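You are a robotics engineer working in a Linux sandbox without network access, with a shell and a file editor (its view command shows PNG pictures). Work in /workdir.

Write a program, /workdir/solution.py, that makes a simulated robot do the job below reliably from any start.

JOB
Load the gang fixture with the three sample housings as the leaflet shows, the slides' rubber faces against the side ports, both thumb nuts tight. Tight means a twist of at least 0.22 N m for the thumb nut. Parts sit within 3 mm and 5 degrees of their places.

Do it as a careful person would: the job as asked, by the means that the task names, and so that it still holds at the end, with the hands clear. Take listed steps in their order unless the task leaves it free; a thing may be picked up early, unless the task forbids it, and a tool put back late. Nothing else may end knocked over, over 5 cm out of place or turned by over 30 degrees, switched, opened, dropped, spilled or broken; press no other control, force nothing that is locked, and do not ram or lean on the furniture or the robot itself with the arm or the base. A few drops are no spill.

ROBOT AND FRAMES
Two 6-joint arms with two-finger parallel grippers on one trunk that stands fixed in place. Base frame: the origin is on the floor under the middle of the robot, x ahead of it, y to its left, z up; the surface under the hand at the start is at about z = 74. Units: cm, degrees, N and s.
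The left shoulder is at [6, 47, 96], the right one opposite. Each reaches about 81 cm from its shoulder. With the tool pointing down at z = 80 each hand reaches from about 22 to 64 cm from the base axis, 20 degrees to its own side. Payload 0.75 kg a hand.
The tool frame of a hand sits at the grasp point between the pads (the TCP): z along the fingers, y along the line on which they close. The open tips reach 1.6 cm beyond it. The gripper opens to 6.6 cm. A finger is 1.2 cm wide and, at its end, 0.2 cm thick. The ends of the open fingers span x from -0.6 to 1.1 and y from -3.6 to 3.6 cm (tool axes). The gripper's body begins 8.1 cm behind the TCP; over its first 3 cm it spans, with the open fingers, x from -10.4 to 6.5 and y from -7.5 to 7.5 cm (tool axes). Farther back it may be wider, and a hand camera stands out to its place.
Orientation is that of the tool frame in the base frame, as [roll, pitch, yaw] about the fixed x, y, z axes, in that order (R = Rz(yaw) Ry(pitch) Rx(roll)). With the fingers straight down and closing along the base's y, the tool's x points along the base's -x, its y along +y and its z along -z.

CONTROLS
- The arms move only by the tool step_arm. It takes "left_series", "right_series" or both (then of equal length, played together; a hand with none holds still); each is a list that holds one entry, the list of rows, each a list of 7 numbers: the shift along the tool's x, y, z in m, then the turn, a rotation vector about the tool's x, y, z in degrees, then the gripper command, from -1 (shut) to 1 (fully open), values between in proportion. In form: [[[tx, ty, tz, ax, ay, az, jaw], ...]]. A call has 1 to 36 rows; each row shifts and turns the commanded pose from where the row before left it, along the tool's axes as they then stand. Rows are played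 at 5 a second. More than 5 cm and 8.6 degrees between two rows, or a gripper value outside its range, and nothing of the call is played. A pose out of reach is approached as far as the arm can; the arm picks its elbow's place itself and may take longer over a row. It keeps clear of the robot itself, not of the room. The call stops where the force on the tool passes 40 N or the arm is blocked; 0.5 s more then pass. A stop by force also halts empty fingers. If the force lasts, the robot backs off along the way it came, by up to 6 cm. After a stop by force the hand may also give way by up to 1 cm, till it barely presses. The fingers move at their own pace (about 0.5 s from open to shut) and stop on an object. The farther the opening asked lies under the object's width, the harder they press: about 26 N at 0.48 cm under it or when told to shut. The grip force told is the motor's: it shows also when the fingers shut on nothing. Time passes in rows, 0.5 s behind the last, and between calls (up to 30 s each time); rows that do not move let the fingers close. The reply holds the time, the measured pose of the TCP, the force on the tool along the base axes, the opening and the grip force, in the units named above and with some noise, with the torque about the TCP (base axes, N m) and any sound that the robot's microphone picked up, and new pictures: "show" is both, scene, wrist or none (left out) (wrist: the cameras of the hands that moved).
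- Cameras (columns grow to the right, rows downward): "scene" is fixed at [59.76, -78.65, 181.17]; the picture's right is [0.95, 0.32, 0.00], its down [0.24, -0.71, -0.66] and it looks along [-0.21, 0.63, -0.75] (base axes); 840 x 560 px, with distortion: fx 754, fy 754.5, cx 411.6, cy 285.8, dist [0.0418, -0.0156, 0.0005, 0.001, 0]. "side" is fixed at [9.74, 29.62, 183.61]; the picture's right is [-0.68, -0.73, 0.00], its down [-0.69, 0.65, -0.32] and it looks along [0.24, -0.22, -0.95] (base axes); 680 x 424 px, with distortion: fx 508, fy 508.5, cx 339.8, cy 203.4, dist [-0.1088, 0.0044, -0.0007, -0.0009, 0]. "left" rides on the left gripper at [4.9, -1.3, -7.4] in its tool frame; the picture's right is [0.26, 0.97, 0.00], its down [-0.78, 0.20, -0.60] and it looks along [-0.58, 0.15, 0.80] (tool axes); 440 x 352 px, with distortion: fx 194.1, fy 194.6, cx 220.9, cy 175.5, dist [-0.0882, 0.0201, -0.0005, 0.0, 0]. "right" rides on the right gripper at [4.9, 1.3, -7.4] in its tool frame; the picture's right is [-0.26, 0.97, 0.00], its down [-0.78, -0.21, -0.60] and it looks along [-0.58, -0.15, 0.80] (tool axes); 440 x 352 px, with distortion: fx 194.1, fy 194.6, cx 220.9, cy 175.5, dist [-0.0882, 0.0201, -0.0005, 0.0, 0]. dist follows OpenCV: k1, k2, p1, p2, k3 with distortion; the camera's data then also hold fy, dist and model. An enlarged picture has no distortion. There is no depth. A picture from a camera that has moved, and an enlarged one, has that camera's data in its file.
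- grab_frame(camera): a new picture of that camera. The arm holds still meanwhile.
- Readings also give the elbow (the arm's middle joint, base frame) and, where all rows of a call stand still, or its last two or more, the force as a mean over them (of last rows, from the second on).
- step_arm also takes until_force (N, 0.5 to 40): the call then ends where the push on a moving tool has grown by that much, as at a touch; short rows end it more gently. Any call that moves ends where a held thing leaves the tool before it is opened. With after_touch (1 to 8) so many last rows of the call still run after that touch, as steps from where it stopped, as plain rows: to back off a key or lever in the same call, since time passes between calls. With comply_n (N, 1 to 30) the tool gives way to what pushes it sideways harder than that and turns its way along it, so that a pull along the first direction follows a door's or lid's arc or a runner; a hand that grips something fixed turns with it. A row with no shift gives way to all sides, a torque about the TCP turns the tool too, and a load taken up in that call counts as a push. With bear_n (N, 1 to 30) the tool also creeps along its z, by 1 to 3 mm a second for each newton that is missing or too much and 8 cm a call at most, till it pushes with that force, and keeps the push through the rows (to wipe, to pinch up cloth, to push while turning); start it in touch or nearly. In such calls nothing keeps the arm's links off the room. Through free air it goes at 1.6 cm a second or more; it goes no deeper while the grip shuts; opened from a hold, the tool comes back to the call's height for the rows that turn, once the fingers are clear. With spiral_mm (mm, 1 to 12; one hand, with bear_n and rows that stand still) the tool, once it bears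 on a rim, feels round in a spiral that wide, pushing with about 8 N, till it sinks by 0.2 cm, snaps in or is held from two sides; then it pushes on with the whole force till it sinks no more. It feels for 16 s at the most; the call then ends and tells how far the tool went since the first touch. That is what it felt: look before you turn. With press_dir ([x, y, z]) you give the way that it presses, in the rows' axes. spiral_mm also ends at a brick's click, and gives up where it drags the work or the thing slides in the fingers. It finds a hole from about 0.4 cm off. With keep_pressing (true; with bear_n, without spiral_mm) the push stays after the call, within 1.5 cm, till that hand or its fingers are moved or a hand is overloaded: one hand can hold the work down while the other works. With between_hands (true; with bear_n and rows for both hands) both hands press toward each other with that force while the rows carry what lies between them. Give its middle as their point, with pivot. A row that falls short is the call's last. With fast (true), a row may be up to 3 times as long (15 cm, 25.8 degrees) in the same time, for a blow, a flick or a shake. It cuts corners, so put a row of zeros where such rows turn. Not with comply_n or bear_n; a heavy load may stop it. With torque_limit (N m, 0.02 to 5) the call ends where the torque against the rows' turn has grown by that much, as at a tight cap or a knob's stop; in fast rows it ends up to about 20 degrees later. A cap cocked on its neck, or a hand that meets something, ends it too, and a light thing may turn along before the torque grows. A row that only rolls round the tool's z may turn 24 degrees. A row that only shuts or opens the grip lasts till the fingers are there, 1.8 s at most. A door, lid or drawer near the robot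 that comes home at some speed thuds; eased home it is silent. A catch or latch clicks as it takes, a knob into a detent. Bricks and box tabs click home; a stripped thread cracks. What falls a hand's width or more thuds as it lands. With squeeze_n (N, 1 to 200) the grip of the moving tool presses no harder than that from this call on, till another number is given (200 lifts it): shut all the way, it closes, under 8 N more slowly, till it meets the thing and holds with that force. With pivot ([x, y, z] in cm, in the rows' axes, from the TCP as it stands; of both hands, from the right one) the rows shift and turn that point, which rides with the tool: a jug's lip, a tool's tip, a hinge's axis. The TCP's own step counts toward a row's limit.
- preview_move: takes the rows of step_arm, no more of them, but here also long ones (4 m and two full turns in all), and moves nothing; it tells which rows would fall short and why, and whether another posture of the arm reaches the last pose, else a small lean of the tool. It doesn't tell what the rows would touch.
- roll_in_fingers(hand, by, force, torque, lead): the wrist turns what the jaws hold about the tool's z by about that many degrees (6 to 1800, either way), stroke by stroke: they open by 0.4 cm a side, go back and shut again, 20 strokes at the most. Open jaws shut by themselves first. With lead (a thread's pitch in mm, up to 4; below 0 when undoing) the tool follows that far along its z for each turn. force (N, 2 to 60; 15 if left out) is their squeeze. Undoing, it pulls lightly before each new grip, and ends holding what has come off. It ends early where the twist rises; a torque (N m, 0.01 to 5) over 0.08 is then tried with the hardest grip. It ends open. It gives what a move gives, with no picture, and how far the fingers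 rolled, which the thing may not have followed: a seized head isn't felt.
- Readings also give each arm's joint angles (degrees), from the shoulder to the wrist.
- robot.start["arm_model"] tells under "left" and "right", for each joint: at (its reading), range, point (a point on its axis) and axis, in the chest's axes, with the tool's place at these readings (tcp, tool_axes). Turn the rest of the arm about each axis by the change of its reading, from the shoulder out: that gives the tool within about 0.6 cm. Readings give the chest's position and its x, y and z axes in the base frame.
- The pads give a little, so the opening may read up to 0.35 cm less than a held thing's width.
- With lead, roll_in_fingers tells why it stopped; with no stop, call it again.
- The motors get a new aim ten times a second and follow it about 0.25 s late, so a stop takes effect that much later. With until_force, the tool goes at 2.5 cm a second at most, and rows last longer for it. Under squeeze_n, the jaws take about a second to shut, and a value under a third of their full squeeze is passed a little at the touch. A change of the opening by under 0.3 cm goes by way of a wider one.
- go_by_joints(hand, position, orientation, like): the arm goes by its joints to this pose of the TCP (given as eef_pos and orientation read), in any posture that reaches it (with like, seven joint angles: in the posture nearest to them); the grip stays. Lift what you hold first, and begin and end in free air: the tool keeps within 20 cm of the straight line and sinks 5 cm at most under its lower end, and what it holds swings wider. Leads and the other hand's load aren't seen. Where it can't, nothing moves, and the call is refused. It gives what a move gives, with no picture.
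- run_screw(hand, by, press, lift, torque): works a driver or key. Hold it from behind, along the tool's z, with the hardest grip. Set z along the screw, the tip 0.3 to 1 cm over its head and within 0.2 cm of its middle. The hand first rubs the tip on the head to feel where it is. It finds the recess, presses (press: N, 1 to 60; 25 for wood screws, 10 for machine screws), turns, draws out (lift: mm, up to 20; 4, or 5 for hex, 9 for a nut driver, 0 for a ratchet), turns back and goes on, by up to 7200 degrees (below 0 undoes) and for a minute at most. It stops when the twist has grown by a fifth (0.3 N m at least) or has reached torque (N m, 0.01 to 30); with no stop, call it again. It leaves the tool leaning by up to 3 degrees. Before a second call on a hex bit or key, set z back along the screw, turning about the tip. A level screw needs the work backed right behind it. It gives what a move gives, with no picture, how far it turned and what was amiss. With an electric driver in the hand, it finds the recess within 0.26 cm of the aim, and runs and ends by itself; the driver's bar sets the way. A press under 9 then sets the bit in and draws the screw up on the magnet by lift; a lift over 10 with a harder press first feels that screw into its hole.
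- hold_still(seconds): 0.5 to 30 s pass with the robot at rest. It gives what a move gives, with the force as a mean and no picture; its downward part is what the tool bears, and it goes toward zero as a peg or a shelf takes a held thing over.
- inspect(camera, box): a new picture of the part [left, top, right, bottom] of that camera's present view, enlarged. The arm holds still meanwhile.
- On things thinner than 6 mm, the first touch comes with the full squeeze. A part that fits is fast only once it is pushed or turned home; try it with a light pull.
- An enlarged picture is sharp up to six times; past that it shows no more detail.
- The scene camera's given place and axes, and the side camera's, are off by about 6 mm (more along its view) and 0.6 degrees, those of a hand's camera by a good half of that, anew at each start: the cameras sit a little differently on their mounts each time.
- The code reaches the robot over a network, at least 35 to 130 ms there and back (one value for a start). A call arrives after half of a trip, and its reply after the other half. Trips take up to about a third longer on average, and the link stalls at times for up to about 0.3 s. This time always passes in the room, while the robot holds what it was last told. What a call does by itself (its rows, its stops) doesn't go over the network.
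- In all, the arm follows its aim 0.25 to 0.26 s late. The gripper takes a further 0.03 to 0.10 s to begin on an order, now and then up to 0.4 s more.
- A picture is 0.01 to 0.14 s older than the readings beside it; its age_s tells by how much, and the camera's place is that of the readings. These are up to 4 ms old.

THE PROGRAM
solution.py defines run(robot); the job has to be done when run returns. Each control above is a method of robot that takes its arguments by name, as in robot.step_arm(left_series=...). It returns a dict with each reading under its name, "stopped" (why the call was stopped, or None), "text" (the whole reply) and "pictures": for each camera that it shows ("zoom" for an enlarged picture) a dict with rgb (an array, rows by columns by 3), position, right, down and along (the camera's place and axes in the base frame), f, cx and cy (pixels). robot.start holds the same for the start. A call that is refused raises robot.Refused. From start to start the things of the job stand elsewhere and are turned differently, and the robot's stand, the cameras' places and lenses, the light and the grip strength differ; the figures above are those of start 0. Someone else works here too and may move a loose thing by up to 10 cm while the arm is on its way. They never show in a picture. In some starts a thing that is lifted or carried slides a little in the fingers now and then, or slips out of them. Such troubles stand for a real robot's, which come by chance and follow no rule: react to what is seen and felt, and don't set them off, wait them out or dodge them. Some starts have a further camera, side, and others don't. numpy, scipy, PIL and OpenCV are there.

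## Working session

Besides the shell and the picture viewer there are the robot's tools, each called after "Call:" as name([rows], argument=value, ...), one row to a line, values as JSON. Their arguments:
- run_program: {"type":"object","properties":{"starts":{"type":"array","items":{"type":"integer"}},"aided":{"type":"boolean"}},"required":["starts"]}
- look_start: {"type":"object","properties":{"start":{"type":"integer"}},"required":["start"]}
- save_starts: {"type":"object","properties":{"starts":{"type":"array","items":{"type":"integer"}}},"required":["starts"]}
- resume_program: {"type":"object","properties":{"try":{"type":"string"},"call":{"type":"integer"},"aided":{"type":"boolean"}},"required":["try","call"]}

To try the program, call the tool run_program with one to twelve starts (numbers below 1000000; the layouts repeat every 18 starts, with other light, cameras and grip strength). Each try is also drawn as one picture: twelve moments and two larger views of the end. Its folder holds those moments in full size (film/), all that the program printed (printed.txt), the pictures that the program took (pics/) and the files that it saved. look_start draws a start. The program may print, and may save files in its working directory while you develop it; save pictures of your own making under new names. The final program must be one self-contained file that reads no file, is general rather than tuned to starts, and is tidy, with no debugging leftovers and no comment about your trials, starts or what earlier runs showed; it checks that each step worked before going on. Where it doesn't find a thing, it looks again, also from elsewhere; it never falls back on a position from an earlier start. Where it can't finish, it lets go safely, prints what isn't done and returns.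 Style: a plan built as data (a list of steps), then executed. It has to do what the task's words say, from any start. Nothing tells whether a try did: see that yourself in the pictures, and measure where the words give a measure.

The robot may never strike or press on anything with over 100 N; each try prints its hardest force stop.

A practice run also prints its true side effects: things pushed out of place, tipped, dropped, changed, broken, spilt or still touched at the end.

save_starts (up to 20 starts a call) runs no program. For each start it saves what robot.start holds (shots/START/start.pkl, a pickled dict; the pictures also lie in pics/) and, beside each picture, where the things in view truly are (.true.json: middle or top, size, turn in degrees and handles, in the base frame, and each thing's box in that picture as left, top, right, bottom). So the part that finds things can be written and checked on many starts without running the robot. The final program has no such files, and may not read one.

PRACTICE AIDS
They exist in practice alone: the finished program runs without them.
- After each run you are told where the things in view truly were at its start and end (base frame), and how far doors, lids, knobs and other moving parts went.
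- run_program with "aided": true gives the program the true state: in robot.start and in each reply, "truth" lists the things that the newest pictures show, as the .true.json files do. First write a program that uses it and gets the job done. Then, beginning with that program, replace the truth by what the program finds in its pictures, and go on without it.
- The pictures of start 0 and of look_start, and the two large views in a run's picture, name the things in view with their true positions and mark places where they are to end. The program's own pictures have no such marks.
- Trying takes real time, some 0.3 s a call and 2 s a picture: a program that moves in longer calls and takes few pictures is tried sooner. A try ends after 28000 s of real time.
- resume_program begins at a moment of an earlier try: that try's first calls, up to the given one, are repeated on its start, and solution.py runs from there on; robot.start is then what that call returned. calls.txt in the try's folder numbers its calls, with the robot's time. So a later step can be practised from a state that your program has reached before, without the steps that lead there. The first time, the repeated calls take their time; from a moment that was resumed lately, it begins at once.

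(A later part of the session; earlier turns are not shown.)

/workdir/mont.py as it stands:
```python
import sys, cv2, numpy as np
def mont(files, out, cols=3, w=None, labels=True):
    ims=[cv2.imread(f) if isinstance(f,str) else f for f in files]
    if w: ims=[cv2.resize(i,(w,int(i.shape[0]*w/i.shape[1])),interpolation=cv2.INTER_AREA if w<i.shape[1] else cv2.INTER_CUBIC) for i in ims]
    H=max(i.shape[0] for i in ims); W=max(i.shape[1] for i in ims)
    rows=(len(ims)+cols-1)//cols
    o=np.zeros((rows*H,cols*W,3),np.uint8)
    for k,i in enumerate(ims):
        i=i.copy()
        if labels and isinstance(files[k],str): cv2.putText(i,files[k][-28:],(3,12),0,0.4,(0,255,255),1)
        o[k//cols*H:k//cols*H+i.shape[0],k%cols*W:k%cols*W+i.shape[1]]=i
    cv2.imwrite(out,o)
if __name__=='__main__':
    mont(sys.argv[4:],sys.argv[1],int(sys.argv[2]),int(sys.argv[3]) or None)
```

```bash
cd /workdir && cat src/a_geom.py src/b_fit.py
```

```text
from functools import cached_property

import cv2
import numpy as np
from scipy.spatial import ConvexHull
from scipy.spatial.transform import Rotation

# ---------------------------------------------------------------- geometry

TABLE_Z = 74.0
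UP = np.array([0.0, 0.0, 1.0])


def turn(vector):
    """Rotation matrix of a rotation vector in degrees."""
    return cv2.Rodrigues(np.radians(np.asarray(vector, float)))[0]


def turn_of(R):
    """Rotation vector, in degrees, of a rotation matrix."""
    return np.degrees(cv2.Rodrigues(np.ascontiguousarray(R, float))[0].ravel())


def rot_x(angle):
    c, s = np.cos(np.radians(angle)), np.sin(np.radians(angle))
    return np.array([[1, 0, 0], [0, c, -s], [0, s, c]])


def rot_y(angle):
    c, s = np.cos(np.radians(angle)), np.sin(np.radians(angle))
    return np.array([[c, 0, s], [0, 1, 0], [-s, 0, c]])


def rot_z(angle):
    c, s = np.cos(np.radians(angle)), np.sin(np.radians(angle))
    return np.array([[c, -s, 0], [s, c, 0], [0, 0, 1]])


def pose(position=(0, 0, 0), R=None):
    T = np.eye(4)
    T[:3, 3] = position
    if R is not None:
        T[:3, :3] = R
    return T


def inverse(T):
    return pose(-T[:3, :3].T @ T[:3, 3], T[:3, :3].T)


def apply(T, points):
    return np.asarray(points, float) @ T[:3, :3].T + T[:3, 3]


def shifted(T, shift):
    return pose(T[:3, 3] + shift, T[:3, :3])


def twisted(T, twist, centre):
    """T turned about centre by twist[3:] (degrees), then shifted by twist[:3]."""
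    R = turn(twist[3:])
    return pose(R @ (T[:3, 3] - centre) + centre + twist[:3], R @ T[:3, :3])


def twist_between(A, B, centre):
    """The twist about centre that takes pose A to pose B."""
    D = B @ inverse(A)
    return np.r_[apply(D, centre) - centre, turn_of(D[:3, :3])]


def circle(count):
    a = np.linspace(0, 2 * np.pi, count, endpoint=False)
    return np.stack([np.cos(a), np.sin(a), 0 * a], 1)


def unit(v):
    v = np.asarray(v, float)
    return v / np.maximum(np.linalg.norm(v, axis=-1, keepdims=True), 1e-9)


def norm(v):
    return float(np.linalg.norm(v))


def heading(v):
    return float(np.degrees(np.arctan2(v[1], v[0])))


def wrap(angle):
    return (angle + 180.0) % 360.0 - 180.0


def angle_between(a, b):
    return float(np.degrees(np.arccos(np.clip(unit(a) @ unit(b), -1, 1))))


def align(a, b):
    """The smallest rotation that takes direction a to direction b."""
    return turn(unit(np.cross(a, b)) * angle_between(a, b))


# ---------------------------------------------------------------- bodies, pictures and model fitting

def box_corners(x, y, z):
    return np.array([[a, b, c] for a in x for b in y for c in z], float)


class Bulk:
    """A set of convex bodies, each given by its bounding planes and a sphere around it."""

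    SIDES = 16

    def __init__(self, hulls=()):
        self.planes = np.zeros((len(hulls), self.SIDES, 4))
        self.middles, self.radii = np.zeros((len(hulls), 3)), np.zeros(len(hulls))
        for k, corners in enumerate(hulls):
            planes = np.unique(ConvexHull(corners).equations.round(4), axis=0)
            self.planes[k] = np.resize(planes, (self.SIDES, 4))
            self.middles[k] = (corners.min(0) + corners.max(0)) / 2
            self.radii[k] = np.linalg.norm(corners - self.middles[k], axis=1).max()

    @staticmethod
    def of(planes, middles, radii):
        bulk = Bulk()
        bulk.planes, bulk.middles, bulk.radii = planes, middles, radii
        return bulk

    def at(self, T):
        return Bulk.of(self.planes @ inverse(T), apply(T, self.middles), self.radii)

    def __add__(self, other):
        return Bulk.of(np.vstack([self.planes, other.planes]), np.vstack([self.middles, other.middles]),
                       np.r_[self.radii, other.radii])

    def hides(self, eye, points, skin=0.02):
        """Which points lie behind one of the bodies as seen from the eye."""
        rays, towards = points - eye, self.middles - eye
        along = np.clip(unit(rays) @ towards.T, 0, np.linalg.norm(rays, axis=1, keepdims=True))
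        point, body = np.nonzero((towards ** 2).sum(1) - along ** 2 < self.radii ** 2)
        start = (self.planes @ np.r_[eye, 1] + skin)[body]
        rate = (self.planes[body, :, :3] @ rays[point, :, None])[..., 0] + 1e-12
        at = -start / rate
        through = np.where(rate < 0, at, 0).max(1, initial=0) < np.where(rate > 0, at, 1).min(1, initial=1)
        return np.bincount(point[through], minlength=len(points)) > 0

    def gaps(self, points, limit):
        """Each point's distance from the bodies, at most limit; negative inside."""
        low, high = points.min(0) - limit, points.max(0) + limit
        near = np.nonzero(np.linalg.norm(self.middles - np.clip(self.middles, low, high), axis=1) < self.radii)[0]
        middles = self.middles[near]
        apart = (points ** 2).sum(1)[:, None] - 2 * points @ middles.T + (middles ** 2).sum(1)
        point, body = np.nonzero(apart < (self.radii[near] + limit) ** 2)
        planes = self.planes[near[body]]
        gaps = np.full(len(points), float(limit))
        np.minimum.at(gaps, point, ((planes[..., :3] @ points[point, :, None])[..., 0] + planes[..., 3]).max(1))
        return gaps


class View:
    """A picture with its camera; T is the camera's pose (x right, y down, z along)."""

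    def __init__(self, picture):
        u, _, vt = np.linalg.svd(np.array([picture["right"], picture["down"], picture["along"]], float).T)
        self.T = pose(picture["position"], u @ vt)
        self.rgb = np.asarray(picture["rgb"])
        self.size = np.array(self.rgb.shape[1::-1])
        self.f = np.array([picture["f"], picture.get("fy", picture["f"])], float)
        self.centre = np.array([picture["cx"], picture["cy"]], float) - PIXEL_ORIGIN
        self.dist = np.array(picture.get("dist", [0] * 5), float)
        self.blockers = Bulk()
        self.blurred = {}

    @property
    def eye(self):
        return self.T[:3, 3]

    def project(self, points):
        c = (np.asarray(points, float) - self.eye) @ self.T[:3, :3]
        depth = np.maximum(c[..., 2], 1e-3)
        x, y = c[..., 0] / depth, c[..., 1] / depth
        k1, k2, p1, p2, k3 = self.dist
        r = np.minimum(x * x + y * y, 3.0)
        g = 1 + r * (k1 + r * (k2 + r * k3))
        flat = np.stack([x * g + 2 * p1 * x * y + p2 * (r + 2 * x * x),
                         y * g + p1 * (r + 2 * y * y) + 2 * p2 * x * y], -1)
        return flat * self.f + self.centre

    def inside(self, pixels, margin=0):
        return ((pixels >= margin) & (pixels <= self.size - 1 - margin)).all(-1)

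    def rays(self, pixels):
        pixels = np.asarray(pixels, float)
        flat = ((pixels - self.centre) / self.f).reshape(-1, 1, 2)
        flat = cv2.undistortPoints(flat, np.eye(3), self.dist).reshape(pixels.shape)
        return unit(np.concatenate([flat, np.ones_like(flat[..., :1])], -1) @ self.T[:3, :3].T)

    def on_level(self, pixels, z):
        rays = self.rays(pixels)
        return self.eye + rays * (z - self.eye[2]) / np.minimum(rays[..., 2:], -1e-3)

    def sees(self, points, margin=3):
        points = np.atleast_2d(points)
        seen = self.inside(self.project(points), margin)
        seen[seen] = ~self.blockers.hides(self.eye, points[seen])
        return seen

    def pixel_size(self, point):
        return max(float((point - self.eye) @ self.T[:3, 2]), 4.0) / self.f[0]

    def edge_peaks(self, pixels, normals, reach, scale, count=5):
        """Offsets along the normals at which the picture has edges, and how clear these are (0 to 1)."""
        if scale not in self.blurred:
            image = cv2.GaussianBlur(np.log(self.rgb.astype(np.float32) + 18), (0, 0), 0.8 * scale)
            thin = image[::scale, ::scale][::3]
            noise = np.percentile(np.sqrt(((thin[:, 2:] - thin[:, :-2]) ** 2).mean(-1)), 45)
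            self.blurred[scale] = image, max(float(noise), 0.004 * np.sqrt(scale))
        image, noise = self.blurred[scale]
        steps = np.arange(-reach - 2, reach + 3)
        at = pixels[:, None] + scale * steps[:, None] * normals[:, None]
        along = scale * normals[:, None, ::-1] * [1.5, -1.5]
        profile = sum(sample(image, at + k * along) for k in (-1, 0, 1)) / 3
        size = np.sqrt(((profile[:, 2:] - profile[:, :-2]) ** 2).mean(-1)) / noise
        left, mid, right = size[:, :-2], size[:, 1:-1], size[:, 2:]
        peak = (mid >= left) & (mid > right) & (mid > 1.8)
        offsets = steps[2:-2] + np.where(peak, 0.5 * (left - right) / np.minimum(left - 2 * mid + right, -1e-6), 0)
        merits = np.where(peak, mid / (mid + 5), 0)
        best = np.argsort(-merits, 1)[:, :count]
        return np.take_along_axis(offsets, best, 1), np.take_along_axis(merits, best, 1)


def sample(image, pixels):
    pixels = np.asarray(pixels, np.float32)
    grid = pixels.reshape(len(pixels), -1, 2)
    values = cv2.remap(image, grid, None, cv2.INTER_LINEAR, borderMode=cv2.BORDER_REPLICATE)
    return values.reshape(pixels.shape[:-1] + image.shape[2:])


class Shape:
    """Edges and bulk of a rigid thing in its own frame."""

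    def __init__(self):
        self.lines, self.rings, self.cones, self.hulls = [], [], [], []

    @cached_property
    def bulk(self):
        return Bulk(self.hulls)

    @cached_property
    def corners(self):
        return np.vstack(self.hulls or [np.reshape(self.lines, (-1, 3))])

    @cached_property
    def middle(self):
        return (self.corners.min(0) + self.corners.max(0)) / 2

    def body(self, corners):
        self.hulls.append(np.asarray(corners, float))
        return self

    def outline(self, corners, closed=True):
        corners = np.asarray(corners, float)
        self.lines += list(zip(corners, np.roll(corners, -1, 0)))[:len(corners) - (not closed)]
        return self

    def prism(self, face, sweep, edges=True):
        face = np.asarray(face, float)
        if edges:
            self.outline(face).outline(face + sweep)
            self.lines += list(zip(face, face + sweep))
        return self.body(np.vstack([face, face + sweep]))

    def box(self, x, y, z, edges=True):
        face = [[x[0], y[0], z[0]], [x[1], y[0], z[0]], [x[1], y[1], z[0]], [x[0], y[1], z[0]]]
        return self.prism(face, UP * (z[1] - z[0]), edges)

    def ring(self, centre, radius, axis=UP):
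        self.rings.append((np.asarray(centre, float), radius, align(UP, axis)))
        return self

    def rounding(self, origin, radius, span, axis, facing):
        """A rounded edge: the quarter of a cylinder around the direction facing."""
        base = np.asarray(origin, float) + np.multiply(axis, span[0])
        self.cones.append((base, radius, radius, span[1] - span[0], align(UP, axis), unit(facing)))
        return self

    def lathe(self, origin, profile, axis=UP, rings=None):
        """A turned body; profile lists (radius, height) from one end on, rings those that show as edges."""
        origin, axis, R = np.asarray(origin, float), np.asarray(axis, float), align(UP, axis)
        around = circle(14) @ R.T
        for k in range(len(profile)) if rings is None else rings:
            self.ring(origin + axis * profile[k][1], profile[k][0], axis)
        for (r0, h0), (r1, h1) in zip(profile, profile[1:]):
            if h1 - h0 > 1e-3:
                self.cones.append((origin + axis * h0, r0, r1, h1 - h0, R, None))
                self.body(np.vstack([origin + axis * h0 + r0 * around, origin + axis * h1 + r1 * around]))
        return self

    def edges(self, eye, spacing):
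        """Points on the edges and outlines, with their tangents."""
        lines = list(self.lines)
        for base, r0, r1, height, R, facing in self.cones:
            e = R.T @ (eye - base)
            reach = (r0 + (r1 - r0) * e[2] / height) / max(np.hypot(e[0], e[1]), 1e-6)
            for side in (-1, 1) if abs(reach) < 0.97 else ():
                a = np.arctan2(e[1], e[0]) + side * np.arccos(reach)
                out = R @ [np.cos(a), np.sin(a), 0]
                if facing is None or out @ facing > 0.7:
                    lines.append((base + r0 * out, base + r1 * out + R[:, 2] * height))
        lines = np.reshape(lines, (-1, 2, 3))
        spans = lines[:, 1] - lines[:, 0]
        counts = (np.linalg.norm(spans, axis=1) / spacing + 0.2).astype(int)
        line = np.repeat(np.arange(len(lines)), counts)
        shares = (np.arange(len(line)) - (np.cumsum(counts) - counts)[line] + 0.5) / counts[line]
        points, tangents = [lines[line, 0] + spans[line] * shares[:, None]], [unit(spans)[line]]
        for centre, radius, R in self.rings:
            around = circle(max(10, int(2 * np.pi * radius / spacing)))
            points.append(centre + radius * around @ R.T)
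            tangents.append(np.cross(UP, around) @ R.T)
        return np.vstack(points), np.vstack(tangents)

    def visible_edges(self, view, T, step):
        """Edge points (own frame) that the view shows about step pixels apart, their pixels and normals."""
        eye = apply(inverse(T), view.eye)
        points, tangents = self.edges(eye, step * view.pixel_size(apply(T, self.middle)))
        keep = view.sees(apply(T, points))
        keep[keep] = ~self.bulk.hides(eye, points[keep])
        points, tangents = points[keep], tangents[keep]
        pixels = view.project(apply(T, points))
        along = unit(view.project(apply(T, points + 0.01 * tangents)) - pixels)
        return points, pixels, along[:, ::-1] * [1, -1]


class Fit:
    """A shape's fitted pose, the information that the pictures gave on it, and the share of edges found."""

    def __init__(self, T, centre, information, share, count):
        self.T, self.centre, self.information, self.share, self.count = T, centre, information, share, count


def edge_rows(view, shape, T, centre, step):
    """A shape's visible edge pixels, their normals, and how a twist about centre moves them along these."""
    points, pixels, normals = shape.visible_edges(view, T, step)
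    points = apply(T, points)
    slopes = ((view.project(points + 0.01 * np.eye(3)[:, None]) - pixels) * normals).sum(-1).T / 0.01
    return pixels, normals, np.hstack([slopes, np.radians(np.cross(points - centre, slopes))])


def settle(J, offsets, merits, prior, bias, starts, widths):
    """From each start, pull the model's edges onto the nearest edges found; gives the best outcome."""
    squares = (J[:, :, None] * J[:, None]).reshape(len(J), 36)
    steps = starts
    for width in widths:
        miss = offsets.T[:, None].astype(np.float32) - (steps @ J.T).astype(np.float32)
        pulls = (merits.T[:, None].astype(np.float32) * np.exp(-0.5 * (miss / float(width)) ** 2)) ** 2 + 1e-12
        total = pulls.sum(0)
        weights, aims = np.sqrt(total), (pulls * miss).sum(0) / total + steps @ J.T
        quality = weights.sum(1) / 4 - 0.5 * ((steps + bias) @ prior * (steps + bias)).sum(1)
        keep = np.argsort(-quality)[:max(4, int(0.7 * len(steps)))]
        weights, aims = weights[keep] / (2 * width) ** 2, aims[keep]
        information = (weights @ squares).reshape(-1, 6, 6)
        steps = np.linalg.solve(information + prior, ((weights * aims) @ J - prior @ bias)[..., None])[..., 0]
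    return steps[0], information[0]


def fit_shape(views, shape, T0, spread, centre=None, start=None, tries=60):
    """Move a shape from T0 till its edges lie on those of the pictures.

    spread gives the expected errors of T0 as a twist about centre: six deviations or a covariance.
    """
    centre = apply(T0, shape.middle) if centre is None else centre
    spread = np.asarray(spread, float)
    prior = np.diag(spread ** -2.0) if spread.ndim == 1 else np.linalg.inv(spread)
    T, doubt = (T0, np.linalg.inv(prior)) if start is None else (start, np.linalg.inv(prior) / 25)
    random, failed = np.random.default_rng(0), Fit(T0, centre, np.zeros((6, 6)), 0.0, 0)
    J = np.vstack([edge_rows(view, shape, T, centre, 8)[2] for view in views])
    if len(J) < 4:
        return failed
    scale = 2 ** int(np.clip(np.log2(np.sqrt((J @ doubt * J).sum(1).mean()) / 2.5 + 1e-6), 0, 3))
    stages = [(scale, 12)] + [(scale >> k, 7) for k in range(1, 4) if scale >> k] + [(1, 5), (1, 2)]
    for number, (scale, reach) in enumerate(stages):
        bias = twist_between(T0, T, centre)
        rows = [(view, *edge_rows(view, shape, T, centre + bias[:3], 4 * scale)) for view in views]
        rows = [(J / scale, *view.edge_peaks(pixels, normals, reach, scale, min(reach, 5)))
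                for view, pixels, normals, J in rows if len(J)]
        if not rows:
            return failed
        J, offsets, merits = (np.vstack(part) for part in zip(*rows))
        starts, widths = np.zeros((1, 6)), (1.0, 0.8, 0.7, 0.6, 0.6)
        if reach > 2:
            if number:
                doubt = np.linalg.inv(prior + J.T @ J / len(J) * (6 / reach) ** 2)
            starts = np.vstack([starts, random.normal(size=(tries, 6)) @ np.linalg.cholesky(doubt).T])
            widths = np.geomspace(0.25 * reach, 0.8, 9)
        few = slice(None, None, 1 + len(J) // 450 if reach > 2 else 1)
        step, information = settle(J[few], offsets[few], merits[few], prior, bias, starts, widths)
        T = twisted(T, step, centre + bias[:3])
    on_edge = ((np.abs(offsets - (J @ step)[:, None]) < 1.1) & (merits > 0.33)).any(1)
    return Fit(T, centre, information, float(on_edge.mean()), int(on_edge.sum()))
```

```bash
cd /workdir && cat src/c_models.py dev.py t10.py vis.py
```

```text
# ---------------------------------------------------------------- the things of the job (cm)

X, Y = np.eye(3)[:2]
PLATE = 1.2
NESTS = (9.0, 0.0, -9.0)
STUDS = (15.5, -15.5)
PORT_X = -1.03
STUD_TOP = PLATE + 13.28
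PORT = np.array([0.53, 0.0, 7.93])


def fixture_shape():
    """Origin under the plate's middle; the slots lie toward +x."""
    s, h = Shape(), PLATE
    s.box((-9, 9), (-18, 18), (0, h))
    s.outline([[-8.79, -5.53, h], [-7.46, -5.53, h], [-7.46, 5.53, h], [-8.79, 5.53, h]])
    for x, y, _ in box_corners((-7.5, 7.5), (-16.5, 16.5), (0,)):
        s.ring([x, y, h + 0.03], 0.43)
    for y in STUDS:
        s.lathe([PORT_X, y, h], [(0.8, 0), (0.8, 10.98), (0.4, 10.98), (0.4, 13.13), (0.28, 13.28)], rings=(1, 4))
    for y in NESTS:
        for k in (-1, 1):
            wall = (3.61, 0), (3.61, 2.55), (2.99, 2.55), (2.72, 2.26), (2.72, 0)
            s.prism([[-7.14, y + k * a, h + b] for a, b in wall], 12.82 * X)
            guide = (3.61, 0), (3.61, 4.75), (2.53, 4.75), (2.26, 4.39), (2.26, 0)
            s.prism([[5.99, y + k * a, h + b] for a, b in guide], 1.28 * X)
        for half, wall in ((2.72, ((-7.14, 0), (-7.14, 1.62), (-6.58, 1.62), (-6.27, 1.26), (-6.27, 0))),
                           (3.61, ((5.68, 0), (5.68, 2.84), (5.95, 3.39), (5.99, 3.39), (5.99, 0))),
                           (3.61, ((8.09, 0), (8.09, 6.53), (7.58, 6.53), (7.27, 6.04), (7.27, 0)))):
            s.prism([[a, y - half, h + b] for a, b in wall], 2 * half * Y)
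        s.box((-6.27, 5.68), (y - 2.72, y + 2.72), (h, h + 0.6), edges=False)
        s.box((0.68, 5.68), (y - 2.72, y + 2.72), (h, h + 2.13), edges=False)
        s.outline([[0.68, y - 2.72, h + 2.13], [0.68, y + 2.72, h + 2.13]], closed=False)
    return s


def housing_shape():
    """Origin under the middle; the side port points along +x."""
    s = Shape()
    s.lathe(PORT * X, [(1.42, 6.2), (1.42, PORT[2])], rings=(1,)).ring(PORT, 1.15)
    tube = [(1.11, 1.85), (1.8, 3.51), (1.8, 6.93), (1.93, 6.93), (1.93, 7.4)]
    s.lathe(6.93 * UP, tube, X, rings=(3, 4)).ring([7.4, 0, 6.93], 1.49, X)
    s.body(np.vstack([box_corners((-4.7, -1.04), (-1.2, 1.2), (6.2, 8.05)),
                      box_corners((-4.7, -1.4), (-1.54, 1.54), (6.2, 8.05)),
                      box_corners((-4.7, -1.4), (-1.2, 1.2), (8.41,))]))
    s.rounding([-1.5, 0, 7.95], 0.46, (-1.08, 1.08), Y, [1, 0, 1])
    s.box((-7.36, -4.75), (-1.27, 1.27), (6.68, 9.15)).box((-7.36, -4.75), (-1.76, 1.76), (1.43, 6.68))
    s.lathe([-4.5, 0, 9.6], [(0.72, -1.1), (0.72, -0.7)], Y)
    s.ring([-4.5, -1.1, 9.6], 0.35, Y).ring([-4.5, -0.7, 9.6], 0.35, Y)
    s.box((-4.75, 2.29), (-2.03, 2.03), (3.17, 6.27), edges=False)
    s.outline([[-4.75, -2.03, 6.27], [2.29, -2.03, 6.27], [2.29, 2.03, 6.27], [-4.75, 2.03, 6.27]], closed=False)
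    base = [[x, k * y, 1.6] for k in (-1, 1) for x, y in ((-4.6, 2.55), (6.5, 2.55), (7.13, 1.95))]
    s.prism(base, 1.57 * UP, edges=False).box((-4.0, 0.0), (-2.55, 2.55), (0, 1.6), edges=False)
    for k in (-1, 1):
        s.rounding([0, 1.08 * k, 7.95], 0.46, (-4.5, -1.5), X, [0, k, 1])
        s.rounding([-1.5, 1.08 * k, 0], 0.46, (6.2, 7.95), UP, [1, k, 0])
        for x0, x1, y, z in ((2.29, 5.9, 1.88, 6.27), (-3.8, 0, 2.55, 0), (1.8, 6.5, 2.55, 1.75), (-3.8, 6.5, 2.55, 3.17)):
            s.outline([[x0, k * y, z], [x1, k * y, z]], closed=False)
    for z in (1.75, 3.17):
        s.outline([[7.13, -1.95, z], [7.13, 1.95, z]], closed=False)
    return s


def slide_shape():
    """Origin under the middle; the rubber faces -x."""
    return Shape().box((-0.6, 0.6), (-2.19, 2.19), (0, 10.6)).ring([-0.64, 0, 7.0], 2.1, X)


def sleeve_shape():
    profile = [(0.9, 0), (1.1, 0.4), (1.1, 0.84), (1.4, 0.84), (1.4, 1.78), (1.33, 1.85)]
    return Shape().lathe([0, 0, 0], profile, rings=(0, 3, 4)).ring(1.85 * UP, 0.75).ring(-0.001 * UP, 0.58)


def nipple_shape():
    profile = [(0.4, 0), (0.56, 0.35), (0.56, 1.21), (1.1, 1.21), (1.1, 2.5), (0.5, 2.5), (0.5, 3.2), (0.3, 3.7)]
    return Shape().lathe([0, 0, 0], profile, rings=(0, 3, 4)).ring(3.7 * UP, 0.2)


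def nut_shape():
    profile = [(0.82, 0), (0.82, 0.6), (1.65, 0.6), (1.62, 1.8)]
    return Shape().lathe([0, 0, 0], profile, rings=(0, 2, 3)).ring(1.8 * UP, 0.43)


def bar_shape():
    """Origin under the middle; the length lies along y."""
    s = Shape().box((-1.5, 1.5), (-17, 17), (0, 1.2))
    for y, z, _ in box_corners(NESTS + STUDS, (0, 1.2), (0,)):
        s.ring([0, y, z], 0.48 if y in STUDS else 0.65)
    return s


def finger_shape():
    """The edges of the open fingers, in the tool frame."""
    s = Shape()
    for k in (-1, 1):
        for line in (((1.55, 3.58, -2.0), (0.82, 3.3, 1.62), (-0.19, 3.3, 1.62), (-1.58, 3.62, -3.0)),
                     ((0.8, 3.55, -2.55), (0.39, 3.3, -0.33), (-0.5, 3.54, -3.0)),
                     ((0.82, 3.41, 1.62), (1.6, 4.82, -2.0))):
            s.outline(np.multiply(line, [1, k, 1]), closed=False)
    return s
import os
os.environ['OMP_NUM_THREADS']=os.environ['OPENBLAS_NUM_THREADS']='1'
from scipy.optimize import least_squares
import glob, pickle, json, time
PIXEL_ORIGIN=0.5
for f in sorted(glob.glob('/workdir/src/[a-c]_*.py')): exec(compile(open(f).read(),f,'exec'))
from mont import mont
def overlay(view,shape,T,k=1,col=(0,255,0),im=None,gamma=0.6,step=2.):
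    if im is None:
        im=(255*(view.rgb/255.)**gamma).astype(np.uint8)[...,::-1].copy()
        im=cv2.resize(im,None,fx=k,fy=k,interpolation=cv2.INTER_CUBIC)
    _,px,_=shape.visible_edges(view,T,step)
    for u in (px+.5)*k-.5:
        im[int(round(u[1]))%im.shape[0],int(round(u[0]))%im.shape[1]]=col
    return im
def load(p): return pickle.load(open(p,'rb'))
np.set_printoptions(precision=2,suppress=True,linewidth=170)
def bundle(make,P,free,items,reaches=(6,4,3,2,2),psig=0.15,step=4.,verbose=True):
    """items: dicts with view,T,sig ; refines P (dict) and the poses."""
    P=dict(P); P00=dict(P)
    for it in items: it.setdefault('T0',it['T'].copy()); it.setdefault('tw',np.zeros(6))
    for reach in reaches:
        S=make(P); Ss=[make({**P,k:P[k]+1e-5}) for k in free]; n=len(free); N=n+6*len(items)
        blocks=[]
        for i,it in enumerate(items):
            v,T=it['view'],it['T']; eye=apply(inverse(T),v.eye); sp=step*v.pixel_size(apply(T,S.middle))*1.00137
            X,D=S.edges(eye,sp); keep=v.inside(v.project(apply(T,X)),3)
            keep[keep]=~S.bulk.hides(eye,X[keep])&~v.blockers.hides(v.eye,apply(T,X[keep]))
            px=v.project(apply(T,X[keep])); nr=unit(v.project(apply(T,(X+.01*D)[keep]))-px)[:,::-1]*[1,-1]
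            J=np.zeros((len(px),n+6))
            for j,Sj in enumerate(Ss):
                Xj=Sj.edges(eye,sp)[0]
                if len(Xj)==len(X): J[:,j]=((v.project(apply(T,Xj[keep]))-px)*nr).sum(1)/1e-5
            for j in range(6): J[:,n+j]=((v.project(apply(twisted(it['T0'],it['tw']+.001*np.eye(6)[j],it['T0'][:3,3]),X[keep]))-px)*nr).sum(1)/.001
            blocks.append((np.r_[:n,n+6*i:n+6*i+6],J,*v.edge_peaks(px,nr,reach+1,1))); v.blurred={}
            if not len(px): blocks.pop()
        pr=np.r_[np.full(n,psig),np.concatenate([it['sig'] for it in items])]**-2.
        cur=np.r_[[P[k]-P00[k] for k in free],np.concatenate([it['tw'] for it in items])]; d=np.zeros(N)
        for width in np.geomspace(.6*reach,.3*reach,4):
            H=np.diag(pr); g=-pr*cur; sh=[]
            for idx,J,off,st in blocks:
                miss=off-(J@d[idx])[:,None]; W=st*np.exp(-.5*(miss/width)**2); b=np.arange(len(J)),W.argmax(1); w=W[b]/(2*width)**2
                H[np.ix_(idx,idx)]+=J.T@(J*w[:,None]); g[idx]+=J.T@(w*off[b]); sh.append(((abs(miss[b])<1.1)&(st[b]>.33)).mean())
            d=np.linalg.solve(H,g)
        for j,k in enumerate(free): P[k]+=d[j]
        for i,it in enumerate(items): it['tw']=it['tw']+d[n+6*i:n+6*i+6]; it['T']=twisted(it['T0'],it['tw'],it['T0'][:3,3]); it['share']=sh[i]
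        if verbose: print(reach,np.mean(sh))
    sd=np.sqrt(np.diag(np.linalg.inv(H)))
    print(', '.join(f'{k}={P[k]:.3f}'+(f'(?{sd[j]:.2f})' if sd[j]>.02 else '') for j,k in enumerate(free)))
    return P
from housing import *
from vis import truth
SX=fixture_shape(); SH=housing_shape(); SB=bar_shape(); SS=slide_shape(); out={}; ims=[]
for s in range(18):
    st=load(f'shots/{s}/start.pkl'); v=View(st['pictures']['scene']); th=truth(s)
    # camera correction from truth
    W=Shape(); 
    for t in th:
        S={'sample housing':SH,'clamp bar':SB,'blanking slide':SS}.get(t['name'])
        if S is None: continue
        T=pose([*t['centre'][:2],t['foot_top_z'][0]],rot_z(t['yaw']+(180 if S is SH else 90)))
        W.lines+=[(apply(T,a),apply(T,b)) for a,b in S.lines]; W.hulls+=[apply(T,h) for h in S.hulls]; W.rings+=[(apply(T,c),r,T[:3,:3]@R) for c,r,R in S.rings]
        W.cones+=[(apply(T,b),r0,r1,h,T[:3,:3]@R,None if f is None else T[:3,:3]@f) for b,r0,r1,h,R,f in S.cones]
    f=fit_shape([v],W,pose(),[.5,.5,.5,.45,.45,.45],centre=v.eye,tries=200); v.T=inverse(f.T)@v.T
    hold=[t for t in th if t['name']=='slide holder'][0]['centre']; best=None
    for x,y in((47,11),(57,1),(47,21),(47,5),(41,11),(52,6)):
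        T=shiftsearch(v,SX,pose([x,y,74]),30); T=pose(v.on_level(v.project(T[:3,3]),74))
        g=fit_shape([v],SX,T,[.5,.5,.05,.05,.05,2],tries=40)
        if best is None or g.share>best.share: best=g
    out[s]=(v.T,best.T); print(s,round(f.share,2),round(best.share,2),best.T[:3,3],round(heading(best.T[:3,0]),1),st['pictures']['scene']['position'].round(0),'side' in st['pictures'] and st['pictures']['side']['position'].round(0))
    xs=np.arange(45,-28,-1/4.); ys=np.arange(55,-60,-1/4.); P=np.stack(np.meshgrid(xs,ys,indexing='ij')+(np.zeros((len(xs),len(ys))),),-1)
    im=sample(v.rgb,v.project(apply(best.T,P)))[...,::-1].copy(); cv2.putText(im,str(s),(3,20),0,.7,(0,0,255),2); ims.append(im)
pickle.dump(out,open('tmp/lay.pkl','wb')); mont(ims,'tmp/a.png',4)
import numpy as np, cv2, pickle, json, glob
from scipy.spatial.transform import Rotation as Rot
class Cam:
    def __init__(s,d):
        s.rgb=d.get('rgb'); s.p=np.array(d['position'],float)
        R=np.array([d['right'],d['down'],d['along']],float).T
        u,_,vt=np.linalg.svd(R); s.R=u@vt
        s.K=np.array([[d['f'],0,d['cx']],[0,d.get('fy',d['f']),d['cy']],[0,0,1.]]); s.dist=np.array(d.get('dist',[0]*5),float)
    def proj(s,X):
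        X=np.asarray(X,float); c=(X-s.p)@s.R; x=c[...,0]/c[...,2]; y=c[...,1]/c[...,2]
        k1,k2,p1,p2,k3=s.dist; r=x*x+y*y; g=1+k1*r+k2*r*r+k3*r**3
        return np.stack([s.K[0,0]*(x*g+2*p1*x*y+p2*(r+2*x*x))+s.K[0,2], s.K[1,1]*(y*g+p1*(r+2*y*y)+2*p2*x*y)+s.K[1,2]],-1)
    def ray(s,uv):
        uv=np.asarray(uv,float); n=cv2.undistortPoints(uv.reshape(-1,1,2),s.K,s.dist).reshape(uv.shape)
        d=np.concatenate([n,np.ones(n.shape[:-1]+(1,))],-1)@s.R.T
        return d/np.linalg.norm(d,axis=-1,keepdims=True)
    def onz(s,uv,z):
        d=s.ray(uv); return s.p+d*((z-s.p[2])/d[...,2:3])
    def ortho(s,x0,x1,y0,y1,z,k=8):
        xs=np.arange(x1,x0,-1/k); ys=np.arange(y1,y0,-1/k)
        X=np.stack(np.meshgrid(xs,ys,indexing='ij')+(np.full((len(xs),len(ys)),z),),-1)
        m=s.proj(X).astype(np.float32); return cv2.remap(s.rgb,m[...,0],m[...,1],cv2.INTER_LINEAR)
def save(n,im): cv2.imwrite(n,im[...,::-1])
def truth(s):
    th={}
    for f in glob.glob(f'shots/{s}/pics/*.true.json'):
        for t in json.load(open(f))['things']: th[(t['name'],tuple(t['centre']))]=t
    return list(th.values())
```

```bash
cd /workdir && cat xlib.py housing.py mont.py t5.py t6.py finger.py; sed -i "s/hold=\[t for t in th if t\['name'\]=='slide holder'\]\[0\]\['centre'\]; //" t10.py; time python t10.py
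```

```text
import numpy as np, pickle, time, cv2
from scipy.spatial.transform import Rotation as Rot
def R_of(rpy): return Rot.from_euler('xyz', rpy, degrees=True).as_matrix()
def rv(v): return Rot.from_rotvec(np.radians(v)).as_matrix()
def rz(a):
    c,s=np.cos(np.radians(a)),np.sin(np.radians(a)); return np.array([[c,-s,0],[s,c,0],[0,0,1.]])
def ry(a):
    c,s=np.cos(np.radians(a)),np.sin(np.radians(a)); return np.array([[c,0,s],[0,1.,0],[-s,0,c]])
def rx(a):
    c,s=np.cos(np.radians(a)),np.sin(np.radians(a)); return np.array([[1.,0,0],[0,c,-s],[0,s,c]])
def tool(az,tilt,roll=0): return rz(az)@ry(180-tilt)@rz(roll)
L1,L2,L3,OFF=30.594,30.0,19.97,11.31
def sh(side): return np.array([6,47. if side=='left' else -47.,96])
def fk(side,q):
    A=rz(q[0]); F=A@ry(q[1]+q[2]); R=F@rz(q[3])@ry(q[4])@rz(q[5])
    return sh(side)+L1*(A@ry(q[1]+OFF))[:,2]+L2*F[:,2]+L3*R[:,2],R
def ik(side,p,R,near=None,maxd=60.3):
    w=p-L3*R[:,2]-sh(side); d=np.linalg.norm(w)
    if d>maxd: return None
    az=np.degrees(np.arctan2(w[1],w[0])); e=np.degrees(np.arccos((d*d-L1*L1-L2*L2)/(2*L1*L2)))
    u=np.degrees(np.arctan2(np.hypot(w[0],w[1]),w[2])-np.arccos((d*d+L1*L1-L2*L2)/(2*L1*d)))
    M=(rz(az)@ry(u+e)).T@R
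    q=np.array([az,u-OFF,e+OFF,*np.degrees([np.arctan2(M[1,2],M[0,2]),np.arccos(M[2,2]),np.arctan2(M[2,1],-M[2,0])])])
    if abs(q[5])>170 or q[4]>122 or q[4]<12 or q[1]>68 or abs(q[3])>120: return None
    return q
def qread(r,side):
    j=r[side+'_joint angles']; s=-1 if side=='left' else 1
    return np.array([s*j[0],j[1],j[3],s*j[4],j[5],s*j[6]])
LOG=[]
def slim(r): return {k:v for k,v in r.items() if k not in('pictures','text')}
class Arm:
    def __init__(s, robot, side):
        s.robot=robot; s.side=side; s.upd(robot.start); s.cp=s.p.copy(); s.cR=s.R.copy(); s.jaw=1.
    def upd(s,r):
        s.r=r; s.p=np.array(r[s.side+'_eef_pos']); s.R=R_of(r[s.side+'_orientation']); s.q=qread(r,s.side)
    def play(s,poses,tag='',**kw):
        rows=[]; q0=s.q
        for p,R in poses:
            rows.append([float(x) for x in (*(s.cR.T@(p-s.cp)/100),*np.degrees(Rot.from_matrix(s.cR.T@R).as_rotvec()),s.jaw)]); s.cp,s.cR=p,R
        for i in range(0,len(rows),36):
            r=s.robot.step_arm(**{s.side+'_series':[rows[i:i+36]]},**kw)
            if r['stopped']: break
        s.upd(r); qc=ik(s.side,s.cp,s.cR,maxd=61)
        print(s.side[0],tag,'t',r['t'],'p',np.round(s.p,2),'err',np.round(s.p-s.cp,2),'dq',None if qc is None else np.round(s.q-qc,1),'F',r[s.side+'_contact_force'],'w',r[s.side+'_width'],r['stopped'] or '')
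        LOG.append(dict(kind='move',side=s.side,cp=s.cp.copy(),cR=s.cR.copy(),q0=q0,r=slim(r),tag=tag))
        return r
    def goq(s,q,tag='',**kw):
        q0=ik(s.side,s.cp,s.cR,maxd=61); n=1
        while True:
            P=[fk(s.side,q0+(q-q0)*k/n) for k in range(n+1)]
            if all(np.linalg.norm(a[0]-b[0])<4 and np.degrees(Rot.from_matrix(a[1].T@b[1]).magnitude())<8.2 for a,b in zip(P,P[1:])): break
            n+=1
        return s.play(P[1:],tag,**kw)
    def go(s,p,R=None,step=2.,tag='',pad=0,**kw):
        R=s.cR if R is None else R; p=np.array(p,float)
        w=Rot.from_matrix(s.cR.T@R).as_rotvec()
        n=max(1,int(np.ceil(max(np.linalg.norm(p-s.cp)/step,np.degrees(np.linalg.norm(w))/7))))
        return s.play([(s.cp+(p-s.cp)*k/n,s.cR@Rot.from_rotvec(w*k/n).as_matrix()) for k in range(1,n+1)]+[(p,R)]*pad,tag,**kw)
    def zoom(s,box,tag=''):
        r=s.robot.inspect(camera=s.side,box=[int(b) for b in box]); LOG.append(dict(kind='pic',side=s.side,tag=tag,pic=r['pictures']['zoom'],r=slim(s.r),truth=r.get('truth'),zoom=True)); return r
    def grab(s,tag=''):
        r=s.robot.grab_frame(camera=s.side); LOG.append(dict(kind='pic',side=s.side,tag=tag,pic=r['pictures'][s.side],r=slim(s.r),truth=r.get('truth'),zoom=False)); return r
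def dump(): pickle.dump(LOG,open('log.pkl','wb'))
from dev import *
H0=dict(xp=0.,yp=0.,zp=9.3,rp=1.4,ri=1.1,zp0=7.5,yt=0.,zt=7.4,x1=1.6,r1=1.0,x2=3.4,r2=1.8,x3=6.9,r3=2.0,x4=7.4,r4=1.55)
def makeh(P):
    g=type('P',(),P); s=Shape()
    s.lathe([g.xp,g.yp,0],[(g.rp,g.zp0),(g.rp,g.zp)],rings=(1,)).ring([g.xp,g.yp,g.zp],g.ri)
    s.lathe([0,g.yt,g.zt],[(g.r1,g.x1),(g.r2,g.x2),(g.r2,g.x3),(g.r3,g.x3),(g.r3,g.x4)],axis=[1,0,0],rings=(3,4)).ring([g.x4,g.yt,g.zt],g.r4,[1,0,0])
    s.box((-7,-1.6),(-1.3,1.3),(0,9),edges=False).box((-6,6),(-2.4,2.4),(0,4),edges=False).box((-6,1.5),(-1.9,1.9),(0,6.3),edges=False)
    return s
def hitems():
    items=[]
    for s in (0,6,1,7):
        for l in load(f'runs/004_start{s}/log.pkl'):
            if l['kind']=='fix' and l['tag']=='housing':
                t=[t for t in l['truth'] if t['centre']==l['X']][0]
                items.append(dict(view=View(l['pic']),T=pose([*l['X'][:2],74],rot_z(t['yaw']+180)),s=s,cam=l['cam']))
    return items
def shiftsearch(v,S,T,reach):
    _,px,nr=S.visible_edges(v,T,5); im=cv2.GaussianBlur(np.log(v.rgb.astype(np.float32)+18).mean(-1),(0,0),2.5)
    gx,gy=cv2.Sobel(im,5,1,0),cv2.Sobel(im,5,0,1); st=np.arange(-reach,reach+1,3.); sh=np.stack(np.meshgrid(st,st),-1).reshape(-1,2)
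    at=px[:,None]+sh; g=abs(sample(gx,at)*nr[:,:1]+sample(gy,at)*nr[:,1:]); sc=(g/(g+.15)).mean(0); d=sh[sc.argmax()]
    p=v.project(apply(T,S.middle)); return twisted(T,np.r_[0,0,0,turn_of(align(v.rays(p),v.rays(p+d)))],v.eye)
if __name__=='__main__':
    S=makeh(H0); items=hitems()
    for it in items:
        v=it['view']; T=shiftsearch(v,S,it['T'],100); f=fit_shape([v],S,T,[.3,.3,.3,.4,.4,.6]); it['T']=f.T; it['sig']=[.5,.5,.5,.4,.4,.6]; v.blurred={}; print(round(f.share,2),end=' ')
    P=bundle(makeh,H0,[k for k in H0 if k not in('x4','zp0','x1','yt','zt')],items,reaches=(12,10,8,6,4,3,2),psig=.3)
    print([round(it['share'],2) for it in items]); pickle.dump((P,items),open('tmp/h1.pkl','wb'))
    S=makeh(P); mont([overlay(it['view'],S,it['T'],gamma=1.3,col=(0,0,255),step=1.5) for it in items[:6]],'tmp/a.png',3,640)
import sys, cv2, numpy as np
def mont(files, out, cols=3, w=None, labels=True):
    ims=[cv2.imread(f) if isinstance(f,str) else f for f in files]
    if w: ims=[cv2.resize(i,(w,int(i.shape[0]*w/i.shape[1])),interpolation=cv2.INTER_AREA if w<i.shape[1] else cv2.INTER_CUBIC) for i in ims]
    H=max(i.shape[0] for i in ims); W=max(i.shape[1] for i in ims)
    rows=(len(ims)+cols-1)//cols
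    o=np.zeros((rows*H,cols*W,3),np.uint8)
    for k,i in enumerate(ims):
        i=i.copy()
        if labels and isinstance(files[k],str): cv2.putText(i,files[k][-28:],(3,12),0,0.4,(0,255,255),1)
        o[k//cols*H:k//cols*H+i.shape[0],k%cols*W:k%cols*W+i.shape[1]]=i
    cv2.imwrite(out,o)
if __name__=='__main__':
    mont(sys.argv[4:],sys.argv[1],int(sys.argv[2]),int(sys.argv[3]) or None)
from finger import *
import fixmodel
from xlib import qread,fk
FP=dict(xa=0.816,xb=-0.189,za=1.622,xn=1.989,xc=-2.179,xh=0.393,zh=-0.334,xh1=1.144,xh2=-1.292,yo=2.149,xo=1.949,ya=0.112,yb=0.455)
XP=dict(fixmodel.P0); XP.update(wo=3.606,wi=2.719,hw=2.547,ch=.284,cw=.274,xf=-7.136,hf=1.623,xfi=-6.267,fw=.315,fc=.367,xs=.676,hh=2.135,hl=.6,xri=5.678,xm=5.95,xg0=5.99,hr=3.385,rc=.545,gi=2.255,hg=4.75,gc=.359,gw=.275,xb0=7.272,xb1=8.09,hb=6.529,bc=.489,bw=.308,sx=-1.031,sh=10.975,st=13.279,sr=.8,tr=.396,lx0=-8.789,lx1=-7.464,ly=5.528,kr=.43)
def fingers_solid(w):
    out=[]
    for k in(-1,1):
        h=w/2
        out.append(np.array([[x,k*(h+y),z] for x,y,z in((1.0,-.1,1.8),(-.35,-.1,1.8),(1.0,.3,1.8),(-.35,.3,1.8),(2.2,.2,-4),(-2.4,.3,-5.2),(2.2,2.5,-3.6),(-2.4,2.5,-5.2),(2.2,.3,-6.5),(-2.4,.3,-7.2))]))
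        out.append(np.array(box_corners((-2,3),(k*(h+.35),k*(h+3.5)),(-7.2,-4.1))))
    return Bulk(out)
if __name__=='__main__':
  SF=makef(FP); SX=fixmodel.make(XP); out=[]
  for s in (0,1,6,7):
    L=load(f'runs/004_start{s}/log.pkl'); st=L[0]['st']; F=pose([*fixmodel.C[s],74])
    for side in('left','right'):
        P=[l for l in L if l['kind']=='pic' and l['side']==side and l['tag'] in('view','back')]
        vs=[toolview(l['pic'],l['r'],side) for l in P]
        t=time.time(); f=fit_shape([vs[0]],SF,pose(),[.2,.15,.35,.35,.35,.35],centre=vs[0].eye); t=time.time()-t
        f=fit_shape(vs[:8],SF,pose(),[.2,.15,.35,.35,.35,.35],centre=vs[0].eye,start=f.T)
        M=inverse(f.T)@vs[0].T
        print(s,side,'mount',M[:3,3],turn_of(f.T[:3,:3]),round(f.share,2),round(t,2),len(P))
        for l in P:
            Tr=pose(l['r'][side+'_eef_pos'],R_of(l['r'][side+'_orientation']))
            v=View(l['pic']); v.T=Tr@M; v.blockers=fingers_solid(6.6).at(Tr)
            c=Tr[:3,3]-Tr[:3,2]*8
            f=fit_shape([v],SX,F,[1,1,1,2.5,2.5,2.5],centre=c)
            Tt=F@inverse(f.T)@Tr
            v.blurred={}; out.append(dict(s=s,side=side,tag=l['tag'],q=qread(l['r'],side),Tr=Tr,Tt=Tt,share=f.share,count=f.count,cov=np.linalg.inv(f.information+np.eye(6)*.1),c=c,v=v,T=f.T,F=F))
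  pickle.dump(out,open('tmp/poses.pkl','wb'))
  for o in out:
    if o['s']==-1: print(o['side'][0],o['tag'],np.round(o['q']).astype(int),o['Tt'][:3,3]-o['Tr'][:3,3],turn_of(o['Tr'][:3,:3].T@o['Tt'][:3,:3]),round(o['share'],2),o['count'])
  print(np.round([o['share'] for o in out],2))
from dev import *
from xlib import sh,L1,L2,L3,OFF
O=load('tmp/poses.pkl')
def chain(side,q):
    A=rot_z(q[0]); U=A@rot_y(q[1]+OFF); F=A@rot_y(q[1]+q[2]); W=F@rot_z(q[3]); H=W@rot_y(q[4]); R=H@rot_z(q[5])
    s=sh(side); e=s+L1*U[:,2]; w=e+L2*F[:,2]; p=w+L3*R[:,2]
    return pose(p,R),np.array([s,s,e,w,w,w]),np.array([UP,A[:,1],A[:,1],F[:,2],W[:,1],R[:,2]]),(s,e,w,p)
def grav(side,q):
    T,pts,ax,(s,e,w,p)=chain(side,q)
    ms=[((s+e)/2,.6,1),(e,.3,1),((e+w)/2,.5,2),(w,.3,2),(apply(T,[-1,0,-12]),.8,5)]
    return np.array([sum(np.cross(c-pts[j],[0,0,-9.81*m])@ax[j] for c,m,k in ms if k>=j)/100 for j in range(6)])
for o in O: o['g']=grav(o['side'],o['q']); o['W']=np.linalg.cholesky(np.linalg.inv(o['cov']+np.diag([.02]*3+[.04]*3)**2))
def delta(A,B,c): # twist about c taking B to A
    D=A@inverse(B); return np.r_[apply(D,c)-c,turn_of(D[:3,:3])]
for s in (0,1,6,7):
  os_=[o for o in O if o['s']==s and o['share']>.5 and not(s==0 and o['share']<.58)]
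  def res(x,raw=False):
    out=[]
    for o in os_:
        y=x[3:21] if o['side']=='left' else x[21:39]
        T0=chain(o['side'],o['q'])[0]; T1=chain(o['side'],o['q']+y[:6]+y[6:12]*o['g'])[0]
        Tm=o['Tr']@inverse(T0)@T1@twisted(pose(),y[12:],np.array([4.9,0,-7.4]))
        Fp=o['Tr']@inverse(Tm)@twisted(o['F'],np.r_[x[:3],0,0,x[39]],o['F'][:3,3])
        d=delta(o['T'],Fp,o['c']); out.append(np.r_[d,o['T'][:3,3]-Fp[:3,3]] if raw else o['W'].T@d)
    if raw: return np.array(out)
    return np.r_[np.ravel(out),x/np.r_[1,1,.1,[2]*6+[1]*6+[.2]*3+[.4]*3,[2]*6+[1]*6+[.2]*3+[.4]*3,10]]
  x=np.zeros(40)
  for outer in range(3):
    r0=res(x); J=np.stack([(res(x+.01*e)-r0)/.01 for e in np.eye(40)],1); w=np.ones(len(r0)); n=6*len(os_)
    for it in range(6):
        dx=np.linalg.lstsq(J*w[:,None],-r0*w,rcond=None)[0]; e=((r0+J@dx)[:n].reshape(-1,6)**2).mean(1); w[:n]=np.repeat((1+e/np.median(e))**-.5*1.4/max(1,np.median(e)**.5),6)
    x=x+dx
  print('chi',np.median(e)**.5); R=res(x,True)
  print(s,'F',os_[0]['F'][:3,3]+x[:3],x[39])
  for k,side in((3,'left'),(21,'right')):
    m=[o['side']==side for o in os_]
    print(' ',side[0],'off',x[k:k+6],'comp',x[k+6:k+12],'mount',x[k+12:k+18]); print('      res',np.median(np.abs(R[m]),0)*1.48)
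print(np.array([o['g'] for o in O]).mean(0),np.array([o['g'] for o in O]).std(0))
from dev import *
from xlib import R_of
def toolview(pic,r,s):
    v=View(pic); v.T=inverse(pose(r[s+'_eef_pos'],R_of(r[s+'_orientation'])))@v.T; return v
F0=dict(xa=.6,xb=-.5,za=1.6,xn=2.1,xc=-1.45,xh=.2,zh=-.5,xh1=1.35,xh2=-.75,yo=1.5,xo=2.0,ya=.05,yb=0.)
def makef(P):
    g=type('P',(),P); s=Shape()
    for k in(-1,1):
        y=k*3.3; yb=k*(3.3+g.yb)
        s.outline([[g.xn,yb,-4.1],[g.xa,y,g.za],[g.xb,y,g.za],[g.xc,yb,-5.0]],False)
        s.outline([[g.xh1,yb,-4.4],[g.xh,y,g.zh],[g.xh2,yb,-5.4]],False)
        s.outline([[g.xa,k*(3.3+g.ya),g.za],[g.xo,k*(3.3+g.yo),-3.6]],False)
    return s
if __name__=='__main__':
    S=makef(F0); items=[]
    for s in range(18):
        st=load(f'shots/{s}/start.pkl')
        for side in('left','right'):
            v=toolview(st['pictures'][side],st,side)
            f=fit_shape([v],S,pose(),[.25,.25,.25,.4,.4,.4],centre=v.eye,reaches=(16,12,8,5,3,2))
            print(s,side[0],f.T[:3,3],round(f.share,2),end='; ')
            if f.share>.4: items.append(dict(view=v,T=f.T,T0=pose(),tw=np.r_[f.T[:3,3],turn_of(f.T[:3,:3])],sig=[.25,.25,.25,.35,.35,.35],s=s))
    P=bundle(makef,F0,list(F0),items,reaches=(6,4,3,3,2,2,2),psig=.5,step=3.)
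    tw=np.array([it['tw'] for it in items]); print(tw.mean(0),tw.std(0))
    S=makef(P); mont([overlay(it['view'],S,it['T'],2) for it in items[:4]],'tmp/a.png',2)
0 0.72 0.74 [46.94 11.12 74.01] -0.2 [ 60. -79. 181.] [ 10.  30. 184.]
1 0.76 0.75 [56.96  1.12 74.01] -0.1 [ 71. -70. 162.] [ 33. -97. 114.]
2 0.64 0.67 [47.09 11.25 74.  ] -0.0 [ 18. -71. 144.] [ -14. -146.  144.]
3 0.76 0.72 [56.98  1.21 74.  ] -0.1 [  72. -121.  183.] [-36.  46. 136.]
4 0.71 0.7 [46.92  6.08 74.01] -0.1 [ 76. -43. 168.] [ 18.  20. 188.]
5 0.73 0.71 [52.03  6.13 74.02] -0.1 [ 49. -76. 145.] [-30. -51. 112.]
6 0.79 0.77 [47.02 21.25 74.04] -0.0 [ 47. -63. 142.] [-28. -39. 134.]
7 0.56 0.54 [57.17  0.88 74.04] 0.1 [  8.  45. 168.] [  -6. -144.  160.]
8 0.6 0.44 [47.19 11.07 74.  ] -0.2 [ -32. -115.  182.] [  5. -74. 115.]
9 0.56 0.46 [47.15 11.17 74.01] 0.1 [  6. -65. 196.] [ 15. -73. 131.]
10 0.6 0.53 [51.97  5.86 74.  ] 0.0 [ -15. -104.  217.] [ 27. -85. 128.]
11 0.63 0.73 [57.14  1.28 74.04] 0.2 [ 10. -71. 141.] [ -29. -138.  151.]
12 0.38 0.62 [42.65  3.81 73.97] -0.8 [ 11. -94. 181.] [  5. -84. 123.]
13 0.54 0.49 [47.01 11.05 74.  ] -0.1 [ 13. -66. 191.] [ 68. -62. 134.]
14 0.74 0.73 [56.92  1.26 74.01] -0.1 [ 91. -64. 145.] [ -2. -78. 109.]
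15 0.81 0.75 [47.02 11.25 74.01] -0.0 [ 45. -90. 177.] [ -33. -129.  158.]
16 0.75 0.67 [47.08 11.25 74.  ] 0.0 [ 31. -69. 145.] [  39. -155.  135.]
17 0.61 0.46 [42.    5.95 74.01] -0.0 [  7. -65. 200.] [ 71. -72. 131.]
real	0m16.539s
user	0m16.128s
sys	0m0.898s
```

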